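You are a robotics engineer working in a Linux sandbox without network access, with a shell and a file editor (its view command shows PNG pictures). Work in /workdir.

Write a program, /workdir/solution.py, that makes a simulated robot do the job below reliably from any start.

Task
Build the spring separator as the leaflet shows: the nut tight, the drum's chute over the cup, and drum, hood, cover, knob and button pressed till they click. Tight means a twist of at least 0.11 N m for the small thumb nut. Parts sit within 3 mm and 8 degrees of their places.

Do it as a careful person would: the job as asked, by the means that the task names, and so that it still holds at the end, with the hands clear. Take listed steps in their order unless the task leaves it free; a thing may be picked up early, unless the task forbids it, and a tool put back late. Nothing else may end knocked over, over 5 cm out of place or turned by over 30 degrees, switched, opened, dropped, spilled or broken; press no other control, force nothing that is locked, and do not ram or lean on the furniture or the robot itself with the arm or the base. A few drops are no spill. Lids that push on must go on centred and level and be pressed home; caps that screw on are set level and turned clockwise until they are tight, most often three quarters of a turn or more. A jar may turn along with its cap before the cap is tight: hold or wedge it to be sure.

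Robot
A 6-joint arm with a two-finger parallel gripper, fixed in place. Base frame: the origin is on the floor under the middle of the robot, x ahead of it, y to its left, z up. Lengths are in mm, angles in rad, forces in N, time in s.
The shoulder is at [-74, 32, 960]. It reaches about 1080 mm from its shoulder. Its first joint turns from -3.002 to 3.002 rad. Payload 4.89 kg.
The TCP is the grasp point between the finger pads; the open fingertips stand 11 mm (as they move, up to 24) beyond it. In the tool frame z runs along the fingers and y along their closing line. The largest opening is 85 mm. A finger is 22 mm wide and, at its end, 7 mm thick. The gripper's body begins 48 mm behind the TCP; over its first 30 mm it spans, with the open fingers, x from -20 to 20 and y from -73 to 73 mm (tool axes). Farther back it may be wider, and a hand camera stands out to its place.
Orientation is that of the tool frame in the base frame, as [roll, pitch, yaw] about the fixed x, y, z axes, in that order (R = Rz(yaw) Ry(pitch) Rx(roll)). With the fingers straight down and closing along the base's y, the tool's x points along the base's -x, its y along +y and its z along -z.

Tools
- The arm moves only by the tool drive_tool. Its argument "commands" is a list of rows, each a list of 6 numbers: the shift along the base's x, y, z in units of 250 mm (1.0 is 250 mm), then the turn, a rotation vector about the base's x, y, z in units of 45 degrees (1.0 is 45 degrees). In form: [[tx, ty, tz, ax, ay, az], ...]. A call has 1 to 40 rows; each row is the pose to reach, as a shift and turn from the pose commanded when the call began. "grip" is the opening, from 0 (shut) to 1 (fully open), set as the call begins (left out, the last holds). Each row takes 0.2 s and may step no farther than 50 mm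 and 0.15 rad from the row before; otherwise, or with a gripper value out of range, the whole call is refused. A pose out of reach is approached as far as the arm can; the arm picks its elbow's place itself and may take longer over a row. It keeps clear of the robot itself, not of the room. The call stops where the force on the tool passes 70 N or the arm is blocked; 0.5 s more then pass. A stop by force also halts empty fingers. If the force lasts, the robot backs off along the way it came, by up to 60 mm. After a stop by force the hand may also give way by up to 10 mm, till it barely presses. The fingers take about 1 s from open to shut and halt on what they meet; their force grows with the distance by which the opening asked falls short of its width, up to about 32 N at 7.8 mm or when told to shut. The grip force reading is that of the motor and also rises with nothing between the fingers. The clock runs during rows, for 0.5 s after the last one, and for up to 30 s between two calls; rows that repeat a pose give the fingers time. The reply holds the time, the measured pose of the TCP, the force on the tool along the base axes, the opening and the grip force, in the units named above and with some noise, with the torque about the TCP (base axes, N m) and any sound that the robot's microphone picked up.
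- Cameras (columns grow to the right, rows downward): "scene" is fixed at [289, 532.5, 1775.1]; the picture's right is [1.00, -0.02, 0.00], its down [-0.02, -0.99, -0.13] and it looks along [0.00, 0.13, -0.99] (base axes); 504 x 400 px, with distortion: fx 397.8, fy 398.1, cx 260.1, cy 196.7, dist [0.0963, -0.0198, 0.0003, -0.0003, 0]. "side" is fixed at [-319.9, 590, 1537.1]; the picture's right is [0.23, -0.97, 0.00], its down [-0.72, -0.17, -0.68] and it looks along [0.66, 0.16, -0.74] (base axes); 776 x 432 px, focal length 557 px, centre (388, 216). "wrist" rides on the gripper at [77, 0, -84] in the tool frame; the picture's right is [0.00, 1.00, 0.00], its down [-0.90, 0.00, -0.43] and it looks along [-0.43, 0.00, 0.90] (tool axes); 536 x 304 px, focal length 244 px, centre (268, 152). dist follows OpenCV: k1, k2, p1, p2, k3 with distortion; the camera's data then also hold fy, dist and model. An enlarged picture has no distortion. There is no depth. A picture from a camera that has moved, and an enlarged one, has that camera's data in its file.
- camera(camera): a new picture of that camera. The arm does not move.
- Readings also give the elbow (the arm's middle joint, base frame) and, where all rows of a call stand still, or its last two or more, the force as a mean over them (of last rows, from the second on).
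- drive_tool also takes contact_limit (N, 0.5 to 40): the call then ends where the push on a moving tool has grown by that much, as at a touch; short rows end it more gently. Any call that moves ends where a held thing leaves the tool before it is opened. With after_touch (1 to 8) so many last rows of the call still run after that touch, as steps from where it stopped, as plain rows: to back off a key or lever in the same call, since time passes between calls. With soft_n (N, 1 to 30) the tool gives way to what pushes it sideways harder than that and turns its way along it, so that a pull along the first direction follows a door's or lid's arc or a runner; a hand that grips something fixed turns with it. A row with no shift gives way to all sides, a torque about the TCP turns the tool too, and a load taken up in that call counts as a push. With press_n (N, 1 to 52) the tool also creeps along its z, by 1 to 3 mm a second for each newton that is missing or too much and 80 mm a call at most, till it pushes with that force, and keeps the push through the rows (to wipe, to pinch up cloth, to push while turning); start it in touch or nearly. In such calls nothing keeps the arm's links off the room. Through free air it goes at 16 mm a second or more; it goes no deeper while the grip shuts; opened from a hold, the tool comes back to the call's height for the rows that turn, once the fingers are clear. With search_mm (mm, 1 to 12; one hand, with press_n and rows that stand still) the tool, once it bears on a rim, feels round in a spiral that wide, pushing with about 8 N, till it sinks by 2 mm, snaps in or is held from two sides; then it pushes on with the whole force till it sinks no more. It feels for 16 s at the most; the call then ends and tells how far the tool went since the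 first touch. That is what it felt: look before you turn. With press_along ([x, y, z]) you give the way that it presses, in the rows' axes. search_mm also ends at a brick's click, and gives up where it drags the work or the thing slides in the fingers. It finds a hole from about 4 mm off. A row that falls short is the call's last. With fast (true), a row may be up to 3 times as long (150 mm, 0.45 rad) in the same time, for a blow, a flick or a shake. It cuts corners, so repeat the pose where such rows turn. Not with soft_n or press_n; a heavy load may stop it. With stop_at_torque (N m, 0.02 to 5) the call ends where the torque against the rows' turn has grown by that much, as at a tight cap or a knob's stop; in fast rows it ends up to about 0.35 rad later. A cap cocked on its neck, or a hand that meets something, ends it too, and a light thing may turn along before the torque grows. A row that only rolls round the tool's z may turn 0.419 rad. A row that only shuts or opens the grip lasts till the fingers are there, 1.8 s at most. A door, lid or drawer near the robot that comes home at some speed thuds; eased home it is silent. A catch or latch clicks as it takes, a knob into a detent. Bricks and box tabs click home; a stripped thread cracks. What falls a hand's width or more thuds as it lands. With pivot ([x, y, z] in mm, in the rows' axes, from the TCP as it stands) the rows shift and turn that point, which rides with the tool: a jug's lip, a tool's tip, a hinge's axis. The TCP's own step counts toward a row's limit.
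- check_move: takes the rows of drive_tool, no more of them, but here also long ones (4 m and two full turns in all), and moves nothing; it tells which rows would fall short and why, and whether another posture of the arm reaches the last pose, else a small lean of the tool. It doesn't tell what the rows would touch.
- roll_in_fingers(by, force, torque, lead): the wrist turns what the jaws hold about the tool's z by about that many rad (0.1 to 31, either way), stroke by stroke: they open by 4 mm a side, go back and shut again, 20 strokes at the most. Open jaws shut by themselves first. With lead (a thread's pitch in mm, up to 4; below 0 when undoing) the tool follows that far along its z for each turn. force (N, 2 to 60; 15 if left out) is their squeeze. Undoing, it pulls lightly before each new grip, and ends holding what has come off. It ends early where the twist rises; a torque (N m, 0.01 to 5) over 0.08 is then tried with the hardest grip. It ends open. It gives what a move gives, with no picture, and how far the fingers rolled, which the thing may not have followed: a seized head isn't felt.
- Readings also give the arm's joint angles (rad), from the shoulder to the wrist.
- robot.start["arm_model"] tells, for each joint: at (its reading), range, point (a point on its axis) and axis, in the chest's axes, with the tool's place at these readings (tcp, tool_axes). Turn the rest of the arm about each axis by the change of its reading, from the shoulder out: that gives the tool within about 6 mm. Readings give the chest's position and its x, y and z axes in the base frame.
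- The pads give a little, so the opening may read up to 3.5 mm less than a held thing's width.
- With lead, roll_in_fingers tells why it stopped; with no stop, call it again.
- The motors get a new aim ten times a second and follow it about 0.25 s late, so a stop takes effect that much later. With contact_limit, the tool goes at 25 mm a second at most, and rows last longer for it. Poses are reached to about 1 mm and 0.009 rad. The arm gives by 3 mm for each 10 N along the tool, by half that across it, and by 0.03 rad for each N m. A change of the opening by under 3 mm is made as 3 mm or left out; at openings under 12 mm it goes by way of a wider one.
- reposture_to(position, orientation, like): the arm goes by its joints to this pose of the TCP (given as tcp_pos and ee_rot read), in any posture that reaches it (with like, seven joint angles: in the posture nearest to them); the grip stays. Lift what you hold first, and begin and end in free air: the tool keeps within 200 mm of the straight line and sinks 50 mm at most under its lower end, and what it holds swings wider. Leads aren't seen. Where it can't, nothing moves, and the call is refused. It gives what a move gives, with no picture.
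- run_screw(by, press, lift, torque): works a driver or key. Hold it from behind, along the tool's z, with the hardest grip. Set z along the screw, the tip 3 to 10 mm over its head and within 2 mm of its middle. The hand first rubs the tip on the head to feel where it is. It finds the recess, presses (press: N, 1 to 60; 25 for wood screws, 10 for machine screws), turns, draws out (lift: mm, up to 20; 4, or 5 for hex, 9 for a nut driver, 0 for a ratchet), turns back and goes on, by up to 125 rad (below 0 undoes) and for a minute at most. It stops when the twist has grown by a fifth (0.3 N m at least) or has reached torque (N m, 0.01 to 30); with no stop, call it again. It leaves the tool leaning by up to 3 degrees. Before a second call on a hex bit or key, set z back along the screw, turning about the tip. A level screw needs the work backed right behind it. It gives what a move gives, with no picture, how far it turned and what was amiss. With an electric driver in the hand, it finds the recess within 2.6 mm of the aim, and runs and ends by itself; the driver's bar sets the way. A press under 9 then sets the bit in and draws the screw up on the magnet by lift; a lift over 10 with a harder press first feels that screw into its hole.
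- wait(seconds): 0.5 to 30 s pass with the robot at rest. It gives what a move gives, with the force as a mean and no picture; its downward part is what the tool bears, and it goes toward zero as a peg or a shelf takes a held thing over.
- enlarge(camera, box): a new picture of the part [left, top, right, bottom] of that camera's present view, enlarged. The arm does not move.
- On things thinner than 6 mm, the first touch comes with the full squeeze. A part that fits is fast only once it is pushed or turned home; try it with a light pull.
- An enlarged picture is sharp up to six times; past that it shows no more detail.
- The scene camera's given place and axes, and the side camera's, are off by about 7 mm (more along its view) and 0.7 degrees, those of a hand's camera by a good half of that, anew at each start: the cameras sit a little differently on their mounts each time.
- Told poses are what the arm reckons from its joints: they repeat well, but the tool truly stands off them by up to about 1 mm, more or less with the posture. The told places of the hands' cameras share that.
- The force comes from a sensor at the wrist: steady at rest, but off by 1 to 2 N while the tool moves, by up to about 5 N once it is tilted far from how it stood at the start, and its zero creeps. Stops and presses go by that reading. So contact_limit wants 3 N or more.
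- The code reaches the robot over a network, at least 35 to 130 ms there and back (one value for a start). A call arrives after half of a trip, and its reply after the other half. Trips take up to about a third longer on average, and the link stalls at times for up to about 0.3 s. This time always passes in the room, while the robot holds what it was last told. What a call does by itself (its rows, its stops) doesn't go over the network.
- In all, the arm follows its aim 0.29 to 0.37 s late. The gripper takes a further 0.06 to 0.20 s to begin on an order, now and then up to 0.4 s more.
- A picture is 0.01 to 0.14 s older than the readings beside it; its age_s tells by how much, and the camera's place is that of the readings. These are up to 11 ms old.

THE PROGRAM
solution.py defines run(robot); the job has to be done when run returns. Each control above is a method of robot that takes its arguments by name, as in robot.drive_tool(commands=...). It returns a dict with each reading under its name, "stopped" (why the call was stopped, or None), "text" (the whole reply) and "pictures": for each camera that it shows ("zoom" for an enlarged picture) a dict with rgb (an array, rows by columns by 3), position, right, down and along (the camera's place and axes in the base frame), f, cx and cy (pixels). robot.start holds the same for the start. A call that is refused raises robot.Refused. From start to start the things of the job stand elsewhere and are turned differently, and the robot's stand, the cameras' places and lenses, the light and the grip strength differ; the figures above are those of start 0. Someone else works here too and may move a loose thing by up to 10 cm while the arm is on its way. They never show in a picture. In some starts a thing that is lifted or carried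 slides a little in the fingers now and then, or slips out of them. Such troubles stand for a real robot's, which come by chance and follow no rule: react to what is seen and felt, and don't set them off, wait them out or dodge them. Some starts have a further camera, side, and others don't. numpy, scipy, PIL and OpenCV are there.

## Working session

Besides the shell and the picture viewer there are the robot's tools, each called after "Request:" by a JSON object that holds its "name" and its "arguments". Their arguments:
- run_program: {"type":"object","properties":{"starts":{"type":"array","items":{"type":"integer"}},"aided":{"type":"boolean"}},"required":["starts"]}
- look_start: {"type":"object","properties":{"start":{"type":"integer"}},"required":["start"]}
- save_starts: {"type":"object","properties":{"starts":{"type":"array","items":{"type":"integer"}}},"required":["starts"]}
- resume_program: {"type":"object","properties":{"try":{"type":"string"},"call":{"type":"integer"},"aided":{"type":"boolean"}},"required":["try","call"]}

Start 0 reads:
time: 0.0
tcp_pos: [28.1, 440.4, 1033.1]
ee_rot: [-3.14, 0.0, 3.14]
contact_force: [0.0, 0.0, 0.0]
moment: [0.0, 0.0, 0.0]
gripper_width: 85.1
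grip_force: 0.1
joint angles: [1.335, -0.133, 0.0, 1.976, 1.841, 1.573, 1.337]
elbow: [39.9, -53.0, 1381.0]
chest position: [0.0, -0.1, 960.2]
chest axes: [[1.0, 0.0, 0.0], [0.0, 1.0, 0.0], [0.0, 0.0, 1.0]]
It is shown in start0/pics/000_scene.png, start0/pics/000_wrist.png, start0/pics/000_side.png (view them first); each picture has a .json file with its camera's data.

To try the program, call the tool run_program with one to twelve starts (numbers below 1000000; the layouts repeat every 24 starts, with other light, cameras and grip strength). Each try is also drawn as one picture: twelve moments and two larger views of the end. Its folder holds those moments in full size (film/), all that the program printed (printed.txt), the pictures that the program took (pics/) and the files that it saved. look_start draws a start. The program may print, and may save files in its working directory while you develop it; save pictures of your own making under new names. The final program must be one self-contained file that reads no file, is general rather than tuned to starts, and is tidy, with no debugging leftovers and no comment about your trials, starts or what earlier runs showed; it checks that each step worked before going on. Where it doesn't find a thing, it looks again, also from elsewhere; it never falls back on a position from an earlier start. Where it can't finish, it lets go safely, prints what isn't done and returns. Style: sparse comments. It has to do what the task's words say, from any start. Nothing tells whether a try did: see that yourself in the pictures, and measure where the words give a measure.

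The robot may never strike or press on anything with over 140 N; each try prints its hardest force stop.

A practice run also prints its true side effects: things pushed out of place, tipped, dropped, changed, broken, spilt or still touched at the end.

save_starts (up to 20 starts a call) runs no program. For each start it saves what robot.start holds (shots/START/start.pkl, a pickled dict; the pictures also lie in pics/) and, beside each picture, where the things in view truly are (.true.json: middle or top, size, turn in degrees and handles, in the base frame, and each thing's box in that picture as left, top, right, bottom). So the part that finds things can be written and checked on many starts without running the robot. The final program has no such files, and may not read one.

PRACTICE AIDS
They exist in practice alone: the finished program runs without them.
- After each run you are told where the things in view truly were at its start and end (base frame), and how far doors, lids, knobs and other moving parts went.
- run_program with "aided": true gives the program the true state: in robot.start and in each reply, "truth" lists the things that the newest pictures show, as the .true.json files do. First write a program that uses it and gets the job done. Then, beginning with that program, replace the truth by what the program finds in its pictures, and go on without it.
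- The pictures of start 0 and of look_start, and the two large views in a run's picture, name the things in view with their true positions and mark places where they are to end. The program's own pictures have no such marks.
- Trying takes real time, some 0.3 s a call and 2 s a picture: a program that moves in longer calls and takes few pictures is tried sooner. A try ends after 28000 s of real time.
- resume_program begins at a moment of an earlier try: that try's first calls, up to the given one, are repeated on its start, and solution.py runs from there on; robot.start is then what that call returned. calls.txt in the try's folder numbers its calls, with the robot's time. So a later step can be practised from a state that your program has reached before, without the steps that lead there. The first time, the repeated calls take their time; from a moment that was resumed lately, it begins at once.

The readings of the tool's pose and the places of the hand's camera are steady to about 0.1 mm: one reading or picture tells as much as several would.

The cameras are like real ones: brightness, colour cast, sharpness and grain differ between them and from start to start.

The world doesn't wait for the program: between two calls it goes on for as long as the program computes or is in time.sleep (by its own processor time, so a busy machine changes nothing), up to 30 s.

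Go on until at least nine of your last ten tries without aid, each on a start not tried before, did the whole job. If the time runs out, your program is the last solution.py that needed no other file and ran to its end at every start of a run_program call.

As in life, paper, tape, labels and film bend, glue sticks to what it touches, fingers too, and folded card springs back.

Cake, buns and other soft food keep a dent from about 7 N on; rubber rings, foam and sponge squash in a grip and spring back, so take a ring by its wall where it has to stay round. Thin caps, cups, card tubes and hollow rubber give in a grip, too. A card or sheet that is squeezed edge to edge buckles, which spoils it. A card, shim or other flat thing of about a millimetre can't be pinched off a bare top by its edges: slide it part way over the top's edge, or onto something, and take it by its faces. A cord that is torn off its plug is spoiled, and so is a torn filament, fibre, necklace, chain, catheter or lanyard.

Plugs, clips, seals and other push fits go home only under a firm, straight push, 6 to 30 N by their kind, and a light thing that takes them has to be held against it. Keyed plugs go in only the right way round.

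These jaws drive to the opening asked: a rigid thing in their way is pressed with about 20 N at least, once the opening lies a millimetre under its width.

```bash
cd /workdir; ls -laR . | head -50; for f in start0/pics/*.json; do echo $f; cat $f; echo; done; nproc; python3 -V
```

```text
.:
total 16
drwxr-xr-x  4 agent agent 4096 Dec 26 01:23 .
drwxr-xr-x 22 root  root  4096 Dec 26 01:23 ..
drwxr-xr-x  2 agent agent 4096 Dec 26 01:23 pics
drwxr-xr-x  3 agent agent 4096 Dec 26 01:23 start0

./pics:
total 8
drwxr-xr-x 2 agent agent 4096 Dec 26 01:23 .
drwxr-xr-x 4 agent agent 4096 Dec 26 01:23 ..

./start0:
total 12
drwxr-xr-x 3 agent agent 4096 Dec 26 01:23 .
drwxr-xr-x 4 agent agent 4096 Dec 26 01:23 ..
drwxr-xr-x 2 agent agent 4096 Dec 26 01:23 pics

./start0/pics:
total 1084
drwxr-xr-x 2 agent agent   4096 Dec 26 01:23 .
drwxr-xr-x 3 agent agent   4096 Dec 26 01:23 ..
-rw-r--r-- 1 agent agent    275 Jan  1  1970 000_scene.json
-rw-r--r-- 1 agent agent 290171 Jan  1  1970 000_scene.png
-rw-r--r-- 1 agent agent    196 Jan  1  1970 000_side.json
-rw-r--r-- 1 agent agent 573780 Jan  1  1970 000_side.png
-rw-r--r-- 1 agent agent    194 Jan  1  1970 000_wrist.json
-rw-r--r-- 1 agent agent 218675 Jan  1  1970 000_wrist.png
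start0/pics/000_scene.json
{"position": [289.0, 532.5, 1775.1], "right": [0.9998, -0.0221, 0.0], "down": [-0.0219, -0.9914, -0.1288], "along": [0.0028, 0.1287, -0.9917], "f": 397.8, "cx": 260.1, "cy": 196.7, "fy": 398.1, "dist": [0.0963, -0.0198, 0.0003, -0.0003, 0], "model": "radial", "age_s": 0.103}
start0/pics/000_side.json
{"position": [-319.9, 590.0, 1537.1], "right": [0.2315, -0.9728, 0.0], "down": [-0.7175, -0.1707, -0.6753], "along": [0.657, 0.1563, -0.7375], "f": 556.6, "cx": 388.0, "cy": 216.0, "age_s": 0.104}
start0/pics/000_wrist.json
{"position": [-50.5, 441.3, 1117.6], "right": [0.0004, 1.0, -0.0012], "down": [0.9024, 0.0002, 0.4307], "along": [0.4307, -0.0013, -0.9024], "f": 243.8, "cx": 268.0, "cy": 152.0, "age_s": 0.118}
2
Python 3.13.15
```

View /workdir/start0/pics/000_scene.png

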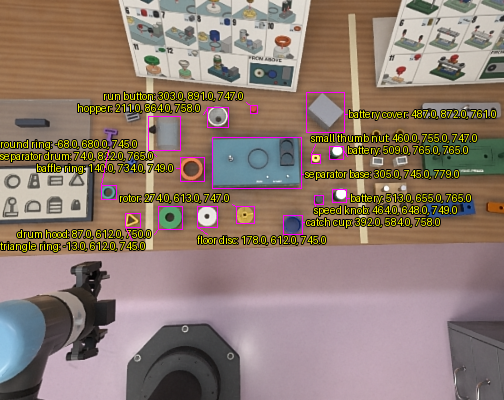

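View /workdir/start0/pics/000_wrist.png

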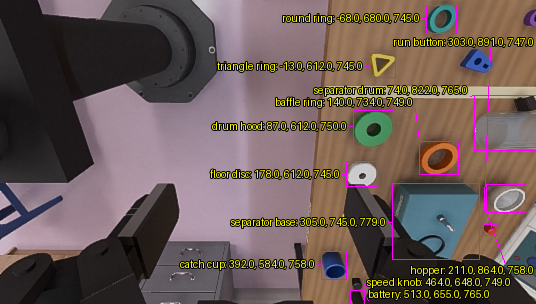

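View /workdir/start0/pics/000_side.png

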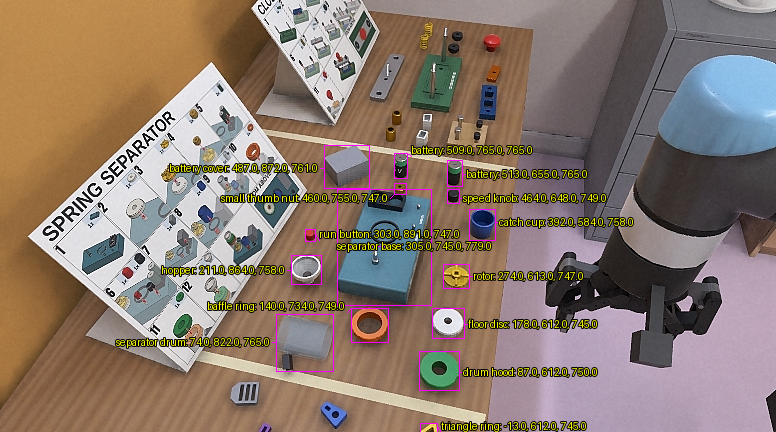

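Request:
{"name": "save_starts", "arguments": {"starts": [0,1,2,3,4,5,6,7,8,9,10,11]}}

```text
shots/0: start.pkl, pics/000_scene.true.json, pics/000_wrist.true.json, pics/000_side.true.json
shots/1: start.pkl, pics/000_scene.true.json, pics/000_wrist.true.json, pics/000_side.true.json
shots/2: start.pkl, pics/000_scene.true.json, pics/000_wrist.true.json, pics/000_side.true.json
shots/3: start.pkl, pics/000_scene.true.json, pics/000_wrist.true.json, pics/000_side.true.json
shots/4: start.pkl, pics/000_scene.true.json, pics/000_wrist.true.json, pics/000_side.true.json
shots/5: start.pkl, pics/000_scene.true.json, pics/000_wrist.true.json, pics/000_side.true.json
shots/6: start.pkl, pics/000_scene.true.json, pics/000_wrist.true.json, pics/000_side.true.json
shots/7: start.pkl, pics/000_scene.true.json, pics/000_wrist.true.json, pics/000_side.true.json
shots/8: start.pkl, pics/000_scene.true.json, pics/000_wrist.true.json, pics/000_side.true.json
shots/9: start.pkl, pics/000_scene.true.json, pics/000_wrist.true.json, pics/000_side.true.json
shots/10: start.pkl, pics/000_scene.true.json, pics/000_wrist.true.json, pics/000_side.true.json
shots/11: start.pkl, pics/000_scene.true.json, pics/000_wrist.true.json, pics/000_side.true.json
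```

Request:
{"name": "look_start", "arguments": {"start": 1}}

```text
time: 0.0
tcp_pos: [584.3, 253.8, 1032.0]
ee_rot: [-3.138, 0.002, 3.14]
contact_force: [0.0, 0.0, 0.0]
moment: [0.0, 0.0, 0.0]
gripper_width: 85.2
grip_force: 0.1
joint angles: [0.22, 0.209, 0.0, 1.623, 1.834, 1.574, 0.223]
elbow: [145.0, 26.0, 1376.2]
chest position: [-0.1, -0.2, 959.8]
chest axes: [[1.0, 0.0, 0.0], [0.0, 1.0, 0.0], [0.0, 0.0, 1.0]]
pictures: runs/002_start1/pics/000_scene.png, runs/002_start1/pics/000_wrist.png, runs/002_start1/pics/000_side.png
```

```bash
cd /workdir; ls -R shots/0; cat shots/0/pics/000_scene.true.json; echo; python3 -c "
import pickle
s=pickle.load(open('shots/0/start.pkl','rb'))
for k,v in s.items():
    if k!='pictures': print(k, v)
for k,v in s['pictures'].items():
    print(k, {a:(b if a!='rgb' else b.shape) for a,b in v.items()})
"
```

```text
shots/0:
pics
start.pkl

shots/0/pics:
000_scene.json
000_scene.png
000_scene.true.json
000_side.json
000_side.png
000_side.true.json
000_wrist.json
000_wrist.png
000_wrist.true.json
{"time_s": 0.0, "things": [{"name": "separator base", "centre": [305.0, 745.0, 779.0], "size": [220.0, 120.0, 78.0], "yaw": 0.0, "tilt": 0, "foot_top_z": [740.0, 817.0], "box": [212, 137, 301, 188]}, {"name": "floor disc", "centre": [178.0, 612.0, 745.0], "size": [51.0, 51.0, 10.0], "yaw": -18.0, "tilt": 0, "foot_top_z": [740.0, 750.0], "box": [197, 206, 217, 227]}, {"name": "rotor", "centre": [274.0, 613.0, 747.0], "size": [43.0, 43.0, 14.0], "yaw": -82.0, "tilt": 0, "foot_top_z": [740.0, 754.0], "box": [236, 206, 254, 223]}, {"name": "catch cup", "centre": [392.0, 584.0, 758.0], "size": [44.0, 44.0, 36.0], "yaw": -103.0, "tilt": 0, "foot_top_z": [740.0, 776.0], "box": [283, 215, 302, 234]}, {"name": "baffle ring", "centre": [140.0, 734.0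, 749.0], "size": [59.0, 59.0, 18.0], "yaw": -178.0, "tilt": 0, "foot_top_z": [740.0, 758.0], "box": [180, 157, 204, 181]}, {"name": "hopper", "centre": [211.0, 864.0, 758.0], "size": [50.0, 50.0, 37.0], "yaw": -46.0, "tilt": 0, "foot_top_z": [740.0, 777.0], "box": [207, 107, 228, 127]}, {"name": "battery", "centre": [509.0, 765.0, 765.0], "size": [26.0, 26.0, 50.0], "yaw": -135.0, "tilt": 0, "foot_top_z": [740.0, 790.0], "box": [329, 146, 343, 159]}, {"name": "battery", "centre": [513.0, 655.0, 765.0], "size": [26.0, 26.0, 50.0], "yaw": 78.0, "tilt": 0, "foot_top_z": [740.0, 790.0], "box": [332, 189, 346, 202]}, {"name": "small thumb nut", "centre": [460.0, 755.0, 747.0], "size": [23.0, 23.0, 14.0], "yaw": 171.0, "tilt": 0, "foot_top_z": [740.0, 754.0], "box": [311, 154, 320, 163]}, {"name": "separator drum", "centre": [74.0, 822.0, 765.0], "size": [83.0, 60.0, 72.0], "yaw": -179.0, "tilt": 90, "foot_top_z": [722.0, 809.0], "box": [148, 116, 180, 150]}, {"name": "drum hood", "centre": [87.0, 612.0, 750.0], "size": [59.0, 59.0, 20.0], "yaw": 87.0, "tilt": 0, "foot_top_z": [740.0, 760.0], "box": [158, 206, 182, 229]}, {"name": "battery cover", "centre": [487.0, 872.0, 761.0], "size": [42.0, 74.0, 54.0], "yaw": 46.0, "tilt": 90, "foot_top_z": [740.0, 782.0], "box": [306, 92, 344, 132]}, {"name": "speed knob", "centre": [464.0, 648.0, 749.0], "size": [22.0, 22.0, 18.0], "yaw": -137.0, "tilt": 0, "foot_top_z": [740.0, 758.0], "box": [314, 195, 323, 204]}, {"name": "run button", "centre": [303.0, 891.0, 747.0], "size": [17.0, 17.0, 15.0], "yaw": -19.0, "tilt": 0, "foot_top_z": [740.0, 755.0], "box": [250, 105, 257, 113]}, {"name": "triangle ring", "centre": [-13.0, 612.0, 745.0], "size": [34.0, 31.0, 10.0], "yaw": 20.0, "tilt": 0, "foot_top_z": [740.0, 750.0], "box": [125, 213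, 140, 227]}, {"name": "round ring", "centre": [-68.0, 680.0, 745.0], "size": [34.0, 34.0, 10.0], "yaw": 0.0, "tilt": 0, "foot_top_z": [740.0, 750.0], "box": [101, 185, 116, 199]}]}
stopped None
text time: 0.0
tcp_pos: [28.1, 440.4, 1033.1]
ee_rot: [-3.14, 0.0, 3.14]
contact_force: [0.0, 0.0, 0.0]
moment: [0.0, 0.0, 0.0]
gripper_width: 85.1
grip_force: 0.1
joint angles: [1.335, -0.133, 0.0, 1.976, 1.841, 1.573, 1.337]
elbow: [39.9, -53.0, 1381.0]
chest position: [0.0, -0.1, 960.2]
chest axes: [[1.0, 0.0, 0.0], [0.0, 1.0, 0.0], [0.0, 0.0, 1.0]]
time 0.0
tcp_pos [28.1, 440.4, 1033.1]
ee_rot [-3.14, 0.0, 3.14]
contact_force [0.0, 0.0, 0.0]
moment [0.0, 0.0, 0.0]
gripper_width 85.1
grip_force 0.1
joint angles [1.335, -0.133, 0.0, 1.976, 1.841, 1.573, 1.337]
elbow [39.9, -53.0, 1381.0]
chest position [0.0, -0.1, 960.2]
chest axes [[1.0, 0.0, 0.0], [0.0, 1.0, 0.0], [0.0, 0.0, 1.0]]
arm_model {'at': [1.33553, -0.13212, 0.0, 1.97659, 1.8422, 1.57167, 1.33657], 'range': [[-2.96706, 2.96706], [-1.65806, 1.95477], [0.0, 0.0], [0.03491, 2.86234], [-1.15192, 4.76475], [-2.96706, 2.96706], [-3.05433, 3.05433]], 'point': [[60.0, 0.0, 0.0], [-74.2, 32.2, 0.0], [-74.2, 32.2, 0.0], [40.2, -52.8, 421.3], [128.1, 314.2, 315.3], [4.6, 343.8, 315.3], [28.0, 440.8, 215.1]], 'axis': [[0.0, 0.0, 1.0], [-0.9725, 0.2331, 0.0], [0.0, 0.0, 0.0], [-0.9725, 0.2331, 0.0], [0.9725, -0.2331, 0.0], [-0.2331, -0.9725, 0.0024], [0.0003, -0.0025, -1.0]], 'slides': [False, False, False, False, False, False, False], 'tcp': [28.0, 440.5, 73.1], 'tool_axes': [[-1.0, 0.001, -0.0003], [0.001, 1.0, -0.0025], [0.0003, -0.0025, -1.0]]}
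scene {'position': array([ 289. ,  532.5, 1775.1]), 'right': array([ 0.9998, -0.0221,  0.    ]), 'down': array([-0.0219, -0.9914, -0.1288]), 'along': array([ 0.0028,  0.1287, -0.9917]), 'f': 397.8, 'cx': 260.1, 'cy': 196.7, 'fy': 398.1, 'dist': array([ 0.0963, -0.0198,  0.0003, -0.0003,  0.    ]), 'model': 'radial', 'age_s': 0.103, 'rgb': (400, 504, 3)}
wrist {'position': array([ -50.5,  441.3, 1117.6]), 'right': array([ 4.0e-04,  1.0e+00, -1.2e-03]), 'down': array([9.024e-01, 2.000e-04, 4.307e-01]), 'along': array([ 0.4307, -0.0013, -0.9024]), 'f': 243.8, 'cx': 268.0, 'cy': 152.0, 'age_s': 0.118, 'rgb': (304, 536, 3)}
side {'position': array([-319.9,  590. , 1537.1]), 'right': array([ 0.2315, -0.9728,  0.    ]), 'down': array([-0.7175, -0.1707, -0.6753]), 'along': array([ 0.657 ,  0.1563, -0.7375]), 'f': 556.6, 'cx': 388.0, 'cy': 216.0, 'age_s': 0.104, 'rgb': (432, 776, 3)}
```

View /workdir/runs/002_start1/pics/000_scene.png

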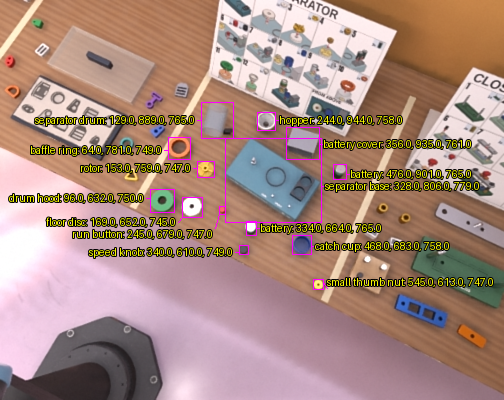

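View /workdir/runs/002_start1/pics/000_side.png

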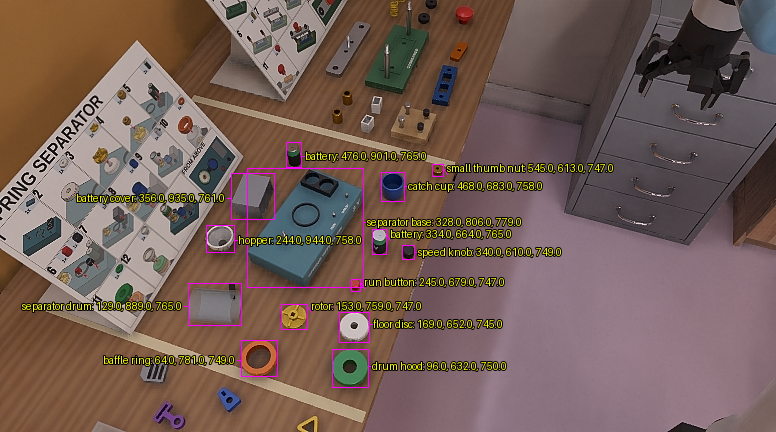

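Request:
{"name": "save_starts", "arguments": {"starts": [12,13,14,15,16,17,18,19,20,21,22,23,24,25,26,27,28,29,30,31]}}

```text
shots/12: start.pkl, pics/000_scene.true.json, pics/000_wrist.true.json, pics/000_side.true.json
shots/13: start.pkl, pics/000_scene.true.json, pics/000_wrist.true.json, pics/000_side.true.json
shots/14: start.pkl, pics/000_scene.true.json, pics/000_wrist.true.json, pics/000_side.true.json
shots/15: start.pkl, pics/000_scene.true.json, pics/000_wrist.true.json, pics/000_side.true.json
shots/16: start.pkl, pics/000_scene.true.json, pics/000_wrist.true.json, pics/000_side.true.json
shots/17: start.pkl, pics/000_scene.true.json, pics/000_wrist.true.json, pics/000_side.true.json
shots/18: start.pkl, pics/000_scene.true.json, pics/000_wrist.true.json, pics/000_side.true.json
shots/19: start.pkl, pics/000_scene.true.json, pics/000_wrist.true.json, pics/000_side.true.json
shots/20: start.pkl, pics/000_scene.true.json, pics/000_wrist.true.json, pics/000_side.true.json
shots/21: start.pkl, pics/000_scene.true.json, pics/000_wrist.true.json, pics/000_side.true.json
shots/22: start.pkl, pics/000_scene.true.json, pics/000_wrist.true.json, pics/000_side.true.json
shots/23: start.pkl, pics/000_scene.true.json, pics/000_wrist.true.json, pics/000_side.true.json
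shots/24: start.pkl, pics/000_scene.true.json, pics/000_wrist.true.json, pics/000_side.true.json
shots/25: start.pkl, pics/000_scene.true.json, pics/000_wrist.true.json, pics/000_side.true.json
shots/26: start.pkl, pics/000_scene.true.json, pics/000_wrist.true.json, pics/000_side.true.json
shots/27: start.pkl, pics/000_scene.true.json, pics/000_wrist.true.json, pics/000_side.true.json
shots/28: start.pkl, pics/000_scene.true.json, pics/000_wrist.true.json, pics/000_side.true.json
shots/29: start.pkl, pics/000_scene.true.json, pics/000_wrist.true.json, pics/000_side.true.json
shots/30: start.pkl, pics/000_scene.true.json, pics/000_wrist.true.json, pics/000_side.true.json
shots/31: start.pkl, pics/000_scene.true.json, pics/000_wrist.true.json, pics/000_side.true.json
```

```bash
cd /workdir; cat > mont.py <<'E'
import pickle,sys,json
import numpy as np,cv2
def mont(ims,cols):
    h=max(i.shape[0] for i in ims);w=max(i.shape[1] for i in ims)
    rows=(len(ims)+cols-1)//cols
    out=np.zeros((rows*h,cols*w,3),np.uint8)
    for k,i in enumerate(ims):
        out[k//cols*h:k//cols*h+i.shape[0],k%cols*w:k%cols*w+i.shape[1]]=i
    return out
if __name__=='__main__':
  for a in (0,12):
    ims=[]
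    for s in range(a,a+12):
        st=pickle.load(open(f'shots/{s}/start.pkl','rb'))
        im=st['pictures']['scene']['rgb'][:,:,::-1].copy()
        cv2.putText(im,str(s),(5,390),0,1,(0,255,255),2)
        ims.append(im)
    cv2.imwrite(f'pics/m{a}.png',mont(ims,4))
E
python3 mont.py; python3 -c "
import pickle,json
for s in range(32):
    st=pickle.load(open(f'shots/{s}/start.pkl','rb'))
    t=json.load(open(f'shots/{s}/pics/000_scene.true.json'))['things']
    b=[x for x in t if x['name']=='separator base'][0]
    p=st['pictures']
    print(s,list(p),st['tcp_pos'],b['centre'],b['yaw'],p['scene']['position'],p['scene']['f'],p['scene']['rgb'].shape,p['wrist']['f'],len(t),[(x['name'][-6:],x['tilt']) for x in t if x['tilt']>3])
"
```

```text
0 ['scene', 'wrist', 'side'] [28.1, 440.4, 1033.1] [305.0, 745.0, 779.0] 0.0 [ 289.   532.5 1775.1] 397.8 (400, 504, 3) 243.8 16 [('r drum', 90), (' cover', 90)]
1 ['scene', 'wrist', 'side'] [584.3, 253.8, 1032.0] [328.0, 806.0, 779.0] -8.0 [ 431.5  489.  1829. ] 427.6 (400, 504, 3) 243.8 14 [('r drum', 90), (' cover', 90)]
2 ['scene', 'wrist', 'side'] [444.2, 349.6, 1036.4] [550.0, 513.0, 779.0] -46.0 [ 288.2  438.6 1683.4] 492.5 (400, 504, 3) 243.8 16 [('r drum', 90), (' cover', 90)]
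3 ['scene', 'wrist', 'side'] [302.5, 376.2, 1026.4] [205.0, 745.0, 779.0] 0.0 [ 393.7  456.8 1728. ] 362.0 (400, 504, 3) 243.8 16 [('r drum', 90), (' cover', 90)]
4 ['scene', 'wrist', 'side'] [561.4, 260.3, 1057.3] [205.0, 745.0, 779.0] 0.0 [  66.9  396.8 1812.1] 394.6 (400, 504, 3) 243.8 14 [('r drum', 90), (' cover', 90)]
5 ['scene', 'wrist', 'side'] [600.5, -62.9, 1029.3] [484.0, 468.0, 779.0] -37.0 [ 358.1  183.8 1782.3] 427.6 (400, 504, 3) 243.8 16 [('r drum', 90), (' cover', 90)]
6 ['scene', 'wrist', 'side'] [599.2, 120.5, 1071.1] [611.0, 443.0, 779.0] -47.0 [ 399.2  247.2 1691.6] 533.8 (400, 504, 3) 243.8 16 [('r drum', 90), (' cover', 90)]
7 ['scene', 'wrist', 'side'] [-67.6, 430.6, 1025.1] [324.0, 860.0, 779.0] -91.0 [ 267.2  598.1 1791.4] 301.4 (400, 504, 3) 243.8 16 [('r drum', 90), (' cover', 90)]
8 ['scene', 'wrist', 'side'] [-116.9, 483.9, 1014.4] [198.0, 689.0, 779.0] -3.0 [ 156.5  546.6 1757.9] 459.0 (400, 504, 3) 243.8 16 [(' cover', 90)]
9 ['scene', 'wrist', 'side'] [226.7, 533.7, 1085.4] [130.0, 673.0, 779.0] -6.0 [ -91.3  449.4 1783.4] 449.5 (400, 504, 3) 243.8 16 [('r drum', 90), (' cover', 90)]
10 ['scene', 'wrist', 'side'] [427.5, 396.5, 1096.4] [260.0, 761.0, 779.0] -5.0 [ 186.3  569.1 1744.9] 426.3 (400, 504, 3) 243.8 16 [('r drum', 90), (' cover', 90)]
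11 ['scene', 'wrist', 'side'] [-7.7, 460.1, 1044.8] [331.0, 710.0, 779.0] 2.0 [ 176.6  456.8 1754.6] 433.8 (400, 504, 3) 243.8 16 [('r drum', 90), (' cover', 90)]
12 ['scene', 'wrist', 'side'] [557.4, 127.5, 1039.4] [672.0, 453.0, 779.0] -45.0 [ 372.3  186.9 1705.8] 533.8 (400, 504, 3) 243.8 16 [('r drum', 90), (' cover', 90)]
13 ['scene', 'wrist', 'side'] [301.5, 463.5, 1001.6] [268.0, 716.0, 779.0] -7.0 [ 246.5  451.2 1737.9] 503.4 (400, 504, 3) 243.8 16 [('r drum', 90), (' cover', 90)]
14 ['scene', 'wrist', 'side'] [265.8, 394.9, 1033.3] [305.0, 695.0, 779.0] 0.0 [  -4.6  503.4 1686.1] 438.5 (400, 504, 3) 243.8 15 [('r drum', 90), (' cover', 90)]
15 ['scene', 'wrist', 'side'] [424.2, -181.8, 1030.8] [746.0, 3.0, 779.0] -101.0 [ 478.1  -10.3 1722.2] 400.1 (400, 504, 3) 243.8 16 [('r drum', 90), (' cover', 90)]
16 ['scene', 'wrist', 'side'] [53.3, -575.8, 1071.0] [528.0, -470.0, 779.0] -134.0 [ 113.5 -483.5 1726. ] 480.8 (400, 504, 3) 243.8 16 [('r drum', 90), (' cover', 90)]
17 ['scene', 'wrist', 'side'] [554.7, -81.2, 1075.7] [629.0, 342.0, 779.0] -50.0 [ 395.7  275.6 1779.9] 493.4 (400, 504, 3) 243.8 16 [(' cover', 90)]
18 ['scene', 'wrist', 'side'] [143.3, 517.0, 1016.2] [389.0, 594.0, 779.0] -45.0 [ 359.7  321.6 1708.5] 397.5 (400, 504, 3) 243.8 16 [('r drum', 90), (' cover', 90)]
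19 ['scene', 'wrist', 'side'] [340.3, 545.9, 1088.7] [305.0, 695.0, 779.0] 0.0 [ 119.9  772.7 1702.8] 484.6 (400, 504, 3) 243.8 16 [('r drum', 90), (' cover', 90)]
20 ['scene', 'wrist', 'side'] [503.2, 331.1, 1019.6] [305.0, 745.0, 779.0] 0.0 [  37.1  517.8 1727.6] 419.6 (400, 504, 3) 243.8 16 [('r drum', 90), (' cover', 90)]
21 ['scene', 'wrist', 'side'] [138.7, 412.5, 1014.0] [205.0, 795.0, 779.0] 0.0 [ 192.4  596.9 1805.8] 435.4 (400, 504, 3) 243.8 15 [('r drum', 90), (' cover', 90)]
22 ['scene', 'wrist', 'side'] [532.6, 284.8, 1016.3] [648.0, 395.0, 779.0] -57.0 [ 635.4  376.  1760.9] 368.7 (400, 504, 3) 243.8 16 [('r drum', 90), (' cover', 90)]
23 ['scene', 'wrist', 'side'] [361.2, 446.7, 1082.8] [255.0, 745.0, 779.0] 0.0 [  88.6  602.4 1707.7] 475.7 (400, 504, 3) 243.8 16 [('r drum', 90), (' cover', 90)]
24 ['scene', 'wrist', 'side'] [290.7, 323.7, 1082.1] [305.0, 745.0, 779.0] 0.0 [  53.5  475.6 1740.5] 466.6 (400, 504, 3) 243.8 14 [('r drum', 90), (' cover', 90)]
25 ['scene', 'wrist', 'side'] [-120.5, 574.7, 1084.4] [328.0, 806.0, 779.0] -8.0 [ 259.8  518.2 1746.8] 483.8 (400, 504, 3) 243.8 16 [('r drum', 90), (' cover', 90)]
26 ['scene', 'wrist', 'side'] [370.5, 235.1, 1090.2] [550.0, 514.0, 779.0] -46.0 [ 492.2  191.2 1661.5] 497.9 (400, 504, 3) 243.8 15 [('r drum', 90), (' cover', 90)]
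27 ['scene', 'wrist', 'side'] [-272.8, 575.8, 1015.6] [205.0, 745.0, 779.0] 0.0 [ 186.5  358.1 1743.8] 506.0 (400, 504, 3) 243.8 16 [('r drum', 90), (' cover', 90)]
28 ['scene', 'wrist', 'side'] [142.3, 417.2, 1004.9] [205.0, 745.0, 779.0] 0.0 [ 179.6  361.1 1682.9] 533.8 (400, 504, 3) 243.8 15 [('r drum', 90), (' cover', 90)]
29 ['scene', 'wrist', 'side'] [203.6, 442.7, 1087.9] [484.0, 468.0, 779.0] -37.0 [ 421.6  321.8 1736.5] 453.8 (400, 504, 3) 243.8 16 [('r drum', 90), (' cover', 90)]
30 ['scene', 'wrist', 'side'] [233.5, 572.7, 1063.4] [611.0, 443.0, 779.0] -47.0 [ 523.4  271.9 1740.3] 387.7 (400, 504, 3) 243.8 16 [('r drum', 90), (' cover', 90)]
31 ['scene', 'wrist', 'side'] [325.0, 343.9, 1038.0] [324.0, 860.0, 779.0] -91.0 [  97.3  569.5 1759.5] 434.4 (400, 504, 3) 243.8 14 [('r drum', 90), (' cover', 90)]
```

View /workdir/pics/m0.png

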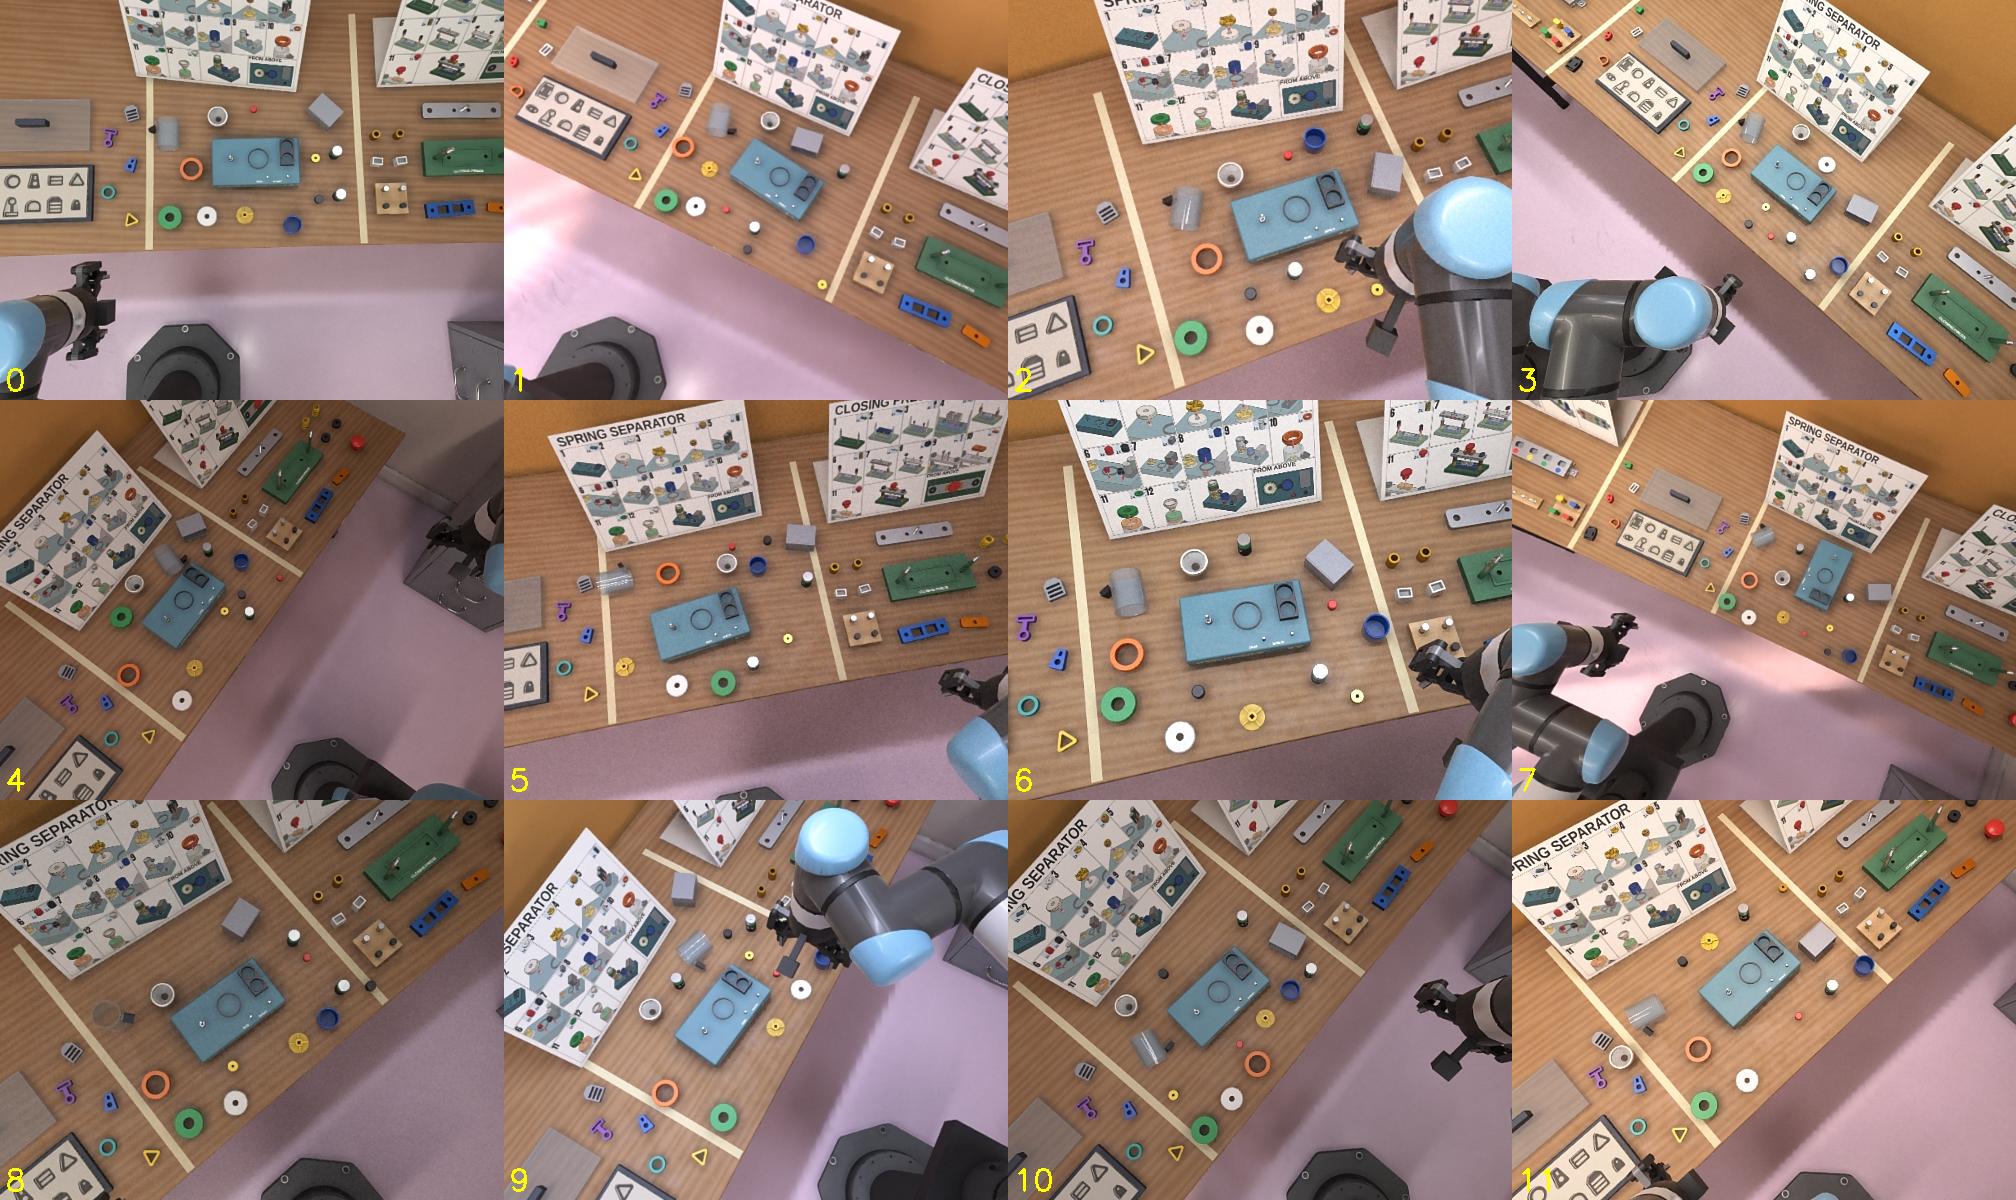

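View /workdir/pics/m12.png

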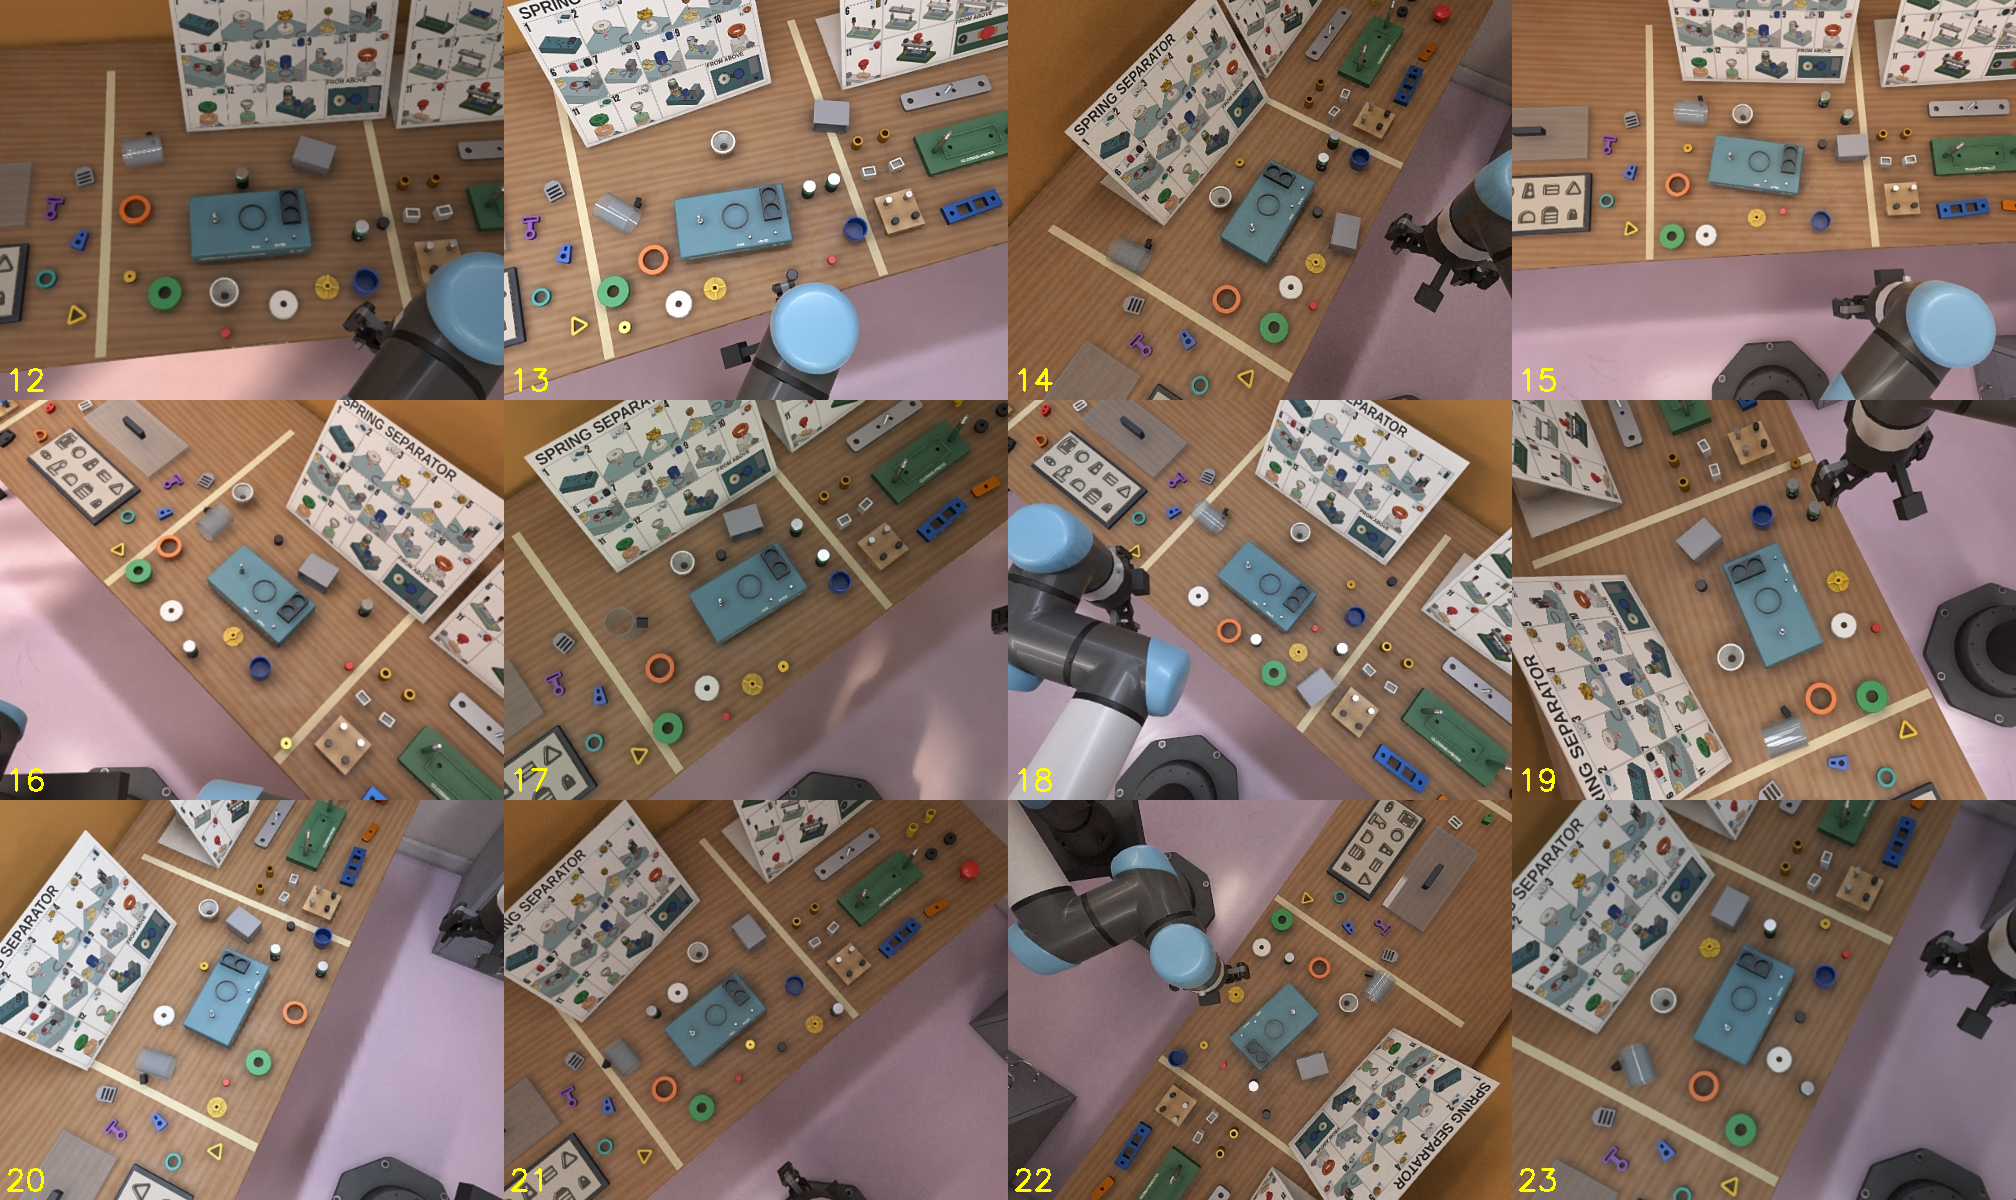

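```bash
cd /workdir; cat > solution.py <<'E'
import numpy as np, cv2, pickle
from scipy.spatial.transform import Rotation as Rot
def run(robot):
    print([m for m in dir(robot) if not m.startswith('_')])
    st=robot.start
    def R(r): return Rot.from_euler('xyz',r['ee_rot']).as_matrix()
    cur=[np.array(st['tcp_pos']),R(st)]
    def go(p,Rm,**k):
        d=np.array(p)-cur[0]; rv=Rot.from_matrix(Rm@cur[1].T).as_rotvec()
        n=int(max(np.ceil(np.linalg.norm(d)/45),np.ceil(np.linalg.norm(rv)/.14),1))
        rows=[list(d*(i+1)/n/250)+list(rv*(i+1)/n/(np.pi/4)) for i in range(n)]
        r=robot.drive_tool(commands=rows+[rows[-1]],**k)
        cur[0]=np.array(p,float);cur[1]=Rm
        print(r['text'], list(r['pictures']) if 'pictures' in r else None)
        return r
    # tool x -> -y (camera toward robot, looking +y)
    Rd=np.array([[0,-1,0],[-1,0,0],[0,0,-1.]])
    Rt=Rot.from_euler('x',25,degrees=True).as_matrix()@Rd
    go([250,800,1033],Rd)
    r=go([250,820,980],Rt)
    r=robot.camera(camera='wrist')
    print(r.keys())
    for x in (0,1,2):
      for y in (0,1):
        r=robot.enlarge(camera='wrist',box=[90+x*120,20+y*130,90+x*120+130,20+y*130+140])
        print(r['text'],{k:(v if k!='rgb' else v.shape) for k,v in r['pictures']['zoom'].items()})
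    r=robot.enlarge(camera='side',box=[260,130,520,400])
    r=robot.enlarge(camera='wrist',box=[0,0,536,304])
    print(r['text'],{k:(v if k!='rgb' else v.shape) for k,v in r['pictures']['zoom'].items()})
E
```

```text
(no output)
```

Request:
{"name": "run_program", "arguments": {"starts": [0]}}

```text
start 0: the program ran to its end; ended at 6 s after 11 calls; force stops 0; side effects: none; picture: runs/004_start0/film.png
truly, at the start (base frame, mm): separator base middle [305.0, 745.0, 779.0], turned 0.0 degrees; floor disc middle [178.0, 612.0, 745.0], turned -18.0 degrees; rotor middle [274.0, 613.0, 747.0], turned -82.0 degrees; catch cup middle [392.0, 584.0, 758.0], turned -103.0 degrees; baffle ring middle [140.0, 734.0, 749.0], turned -178.0 degrees; hopper middle [211.0, 864.0, 758.0], turned -46.0 degrees; battery middle [509.0, 765.0, 765.0], turned -135.0 degrees; battery middle [513.0, 655.0, 765.0], turned 78.0 degrees; small thumb nut middle [460.0, 755.0, 747.0], turned 171.0 degrees; separator drum middle [74.0, 822.0, 765.0], turned -179.0 degrees; drum hood middle [87.0, 612.0, 750.0], turned 87.0 degrees; battery cover middle [487.0, 872.0, 761.0], turned 46.0 degrees; speed knob middle [464.0, 648.0, 749.0], turned -137.0 degrees; run button middle [303.0, 891.0, 747.0], turned -19.0 degrees; triangle ring middle [-13.0, 612.0, 745.0], turned 20.0 degrees; round ring middle [-68.0, 680.0, 745.0], turned 0.0 degrees
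truly, at the end (base frame, mm): separator base middle [305.0, 745.0, 779.0], turned 0.0 degrees; floor disc middle [178.0, 612.0, 745.0], turned -18.0 degrees; rotor middle [274.0, 613.0, 747.0], turned -82.0 degrees; catch cup middle [392.0, 584.0, 758.0], turned -103.0 degrees; baffle ring middle [140.0, 734.0, 749.0], turned -178.0 degrees; hopper middle [211.0, 864.0, 758.0], turned -46.0 degrees; battery middle [509.0, 765.0, 765.0], turned -135.0 degrees; battery middle [513.0, 655.0, 765.0], turned 78.0 degrees; small thumb nut middle [460.0, 755.0, 747.0], turned 171.0 degrees; separator drum middle [74.0, 822.0, 765.0], turned -179.0 degrees; drum hood middle [87.0, 612.0, 750.0], turned 87.0 degrees; battery cover middle [487.0, 872.0, 761.0], turned 46.0 degrees; speed knob middle [464.0, 648.0, 749.0], turned -137.0 degrees; run button middle [303.0, 891.0, 747.0], turned -19.0 degrees; separator leaflet middle [219.0, 1057.0, 873.0], turned -7.0 degrees; ladder lock middle [-12.0, 886.0, 745.0], turned 15.0 degrees
.223, 2.304, 1.391, -0.403]
elbow: [168.0, 244.9, 1290.4]
joints allow a turn about the tool's z of: [3.316, -2.618]
chest position: [0.0, -0.1, 960.2]
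chest axes: [[1.0, 0.0, 0.0], [0.0, 1.0, 0.0], [0.0, 0.0, 1.0]] []
dict_keys(['stopped', 'text', 'taken', 'pictures'])
2.17 times; it has an f, cx and cy of its own {'position': array([ 248.1,  715.2, 1024.6]), 'right': array([-1.e+00,  3.e-04, -5.e-04]), 'down': array([-1.000e-04,  6.354e-01,  7.721e-01]), 'along': array([ 6.000e-04,  7.721e-01, -6.354e-01]), 'f': 529.4, 'cx': 513.4, 'cy': 286.6, 'age_s': 0.121, 'rgb': (304, 536, 3)}
2.17 times; it has an f, cx and cy of its own {'position': array([ 248.1,  715.2, 1024.6]), 'right': array([-1.e+00,  3.e-04, -4.e-04]), 'down': array([-1.000e-04,  6.355e-01,  7.720e-01]), 'along': array([ 5.000e-04,  7.720e-01, -6.355e-01]), 'f': 529.4, 'cx': 513.4, 'cy': 4.3, 'age_s': 0.117, 'rgb': (304, 536, 3)}
2.17 times; it has an f, cx and cy of its own {'position': array([ 248.1,  715.2, 1024.6]), 'right': array([-1.e+00,  3.e-04, -4.e-04]), 'down': array([-1.000e-04,  6.356e-01,  7.720e-01]), 'along': array([ 5.000e-04,  7.720e-01, -6.356e-01]), 'f': 529.4, 'cx': 252.8, 'cy': 286.6, 'age_s': 0.127, 'rgb': (304, 536, 3)}
2.17 times; it has an f, cx and cy of its own {'position': array([ 248.1,  715.2, 1024.5]), 'right': array([-1.e+00,  3.e-04, -4.e-04]), 'down': array([-1.000e-04,  6.356e-01,  7.719e-01]), 'along': array([ 5.000e-04,  7.719e-01, -6.356e-01]), 'f': 529.4, 'cx': 252.8, 'cy': 4.3, 'age_s': 0.127, 'rgb': (304, 536, 3)}
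2.17 times; it has an f, cx and cy of its own {'position': array([ 248.1,  715.2, 1024.5]), 'right': array([-1.e+00,  3.e-04, -3.e-04]), 'down': array([-1.000e-04,  6.357e-01,  7.719e-01]), 'along': array([ 4.000e-04,  7.719e-01, -6.357e-01]), 'f': 529.4, 'cx': -7.8, 'cy': 286.6, 'age_s': 0.1, 'rgb': (304, 536, 3)}
2.17 times; it has an f, cx and cy of its own {'position': array([ 248.1,  715.2, 1024.5]), 'right': array([-1.e+00,  3.e-04, -3.e-04]), 'down': array([-1.000e-04,  6.357e-01,  7.718e-01]), 'along': array([ 4.000e-04,  7.718e-01, -6.357e-01]), 'f': 529.4, 'cx': -7.8, 'cy': 4.3, 'age_s': 0.12, 'rgb': (304, 536, 3)}
1.00 times; it has an f, cx and cy of its own {'position': array([ 248.1,  715.2, 1024.5]), 'right': array([-1.e+00,  3.e-04, -3.e-04]), 'down': array([-1.000e-04,  6.358e-01,  7.718e-01]), 'along': array([ 4.000e-04,  7.718e-01, -6.358e-01]), 'f': 243.8, 'cx': 268.0, 'cy': 152.0, 'age_s': 0.116, 'rgb': (304, 536, 3)}
```

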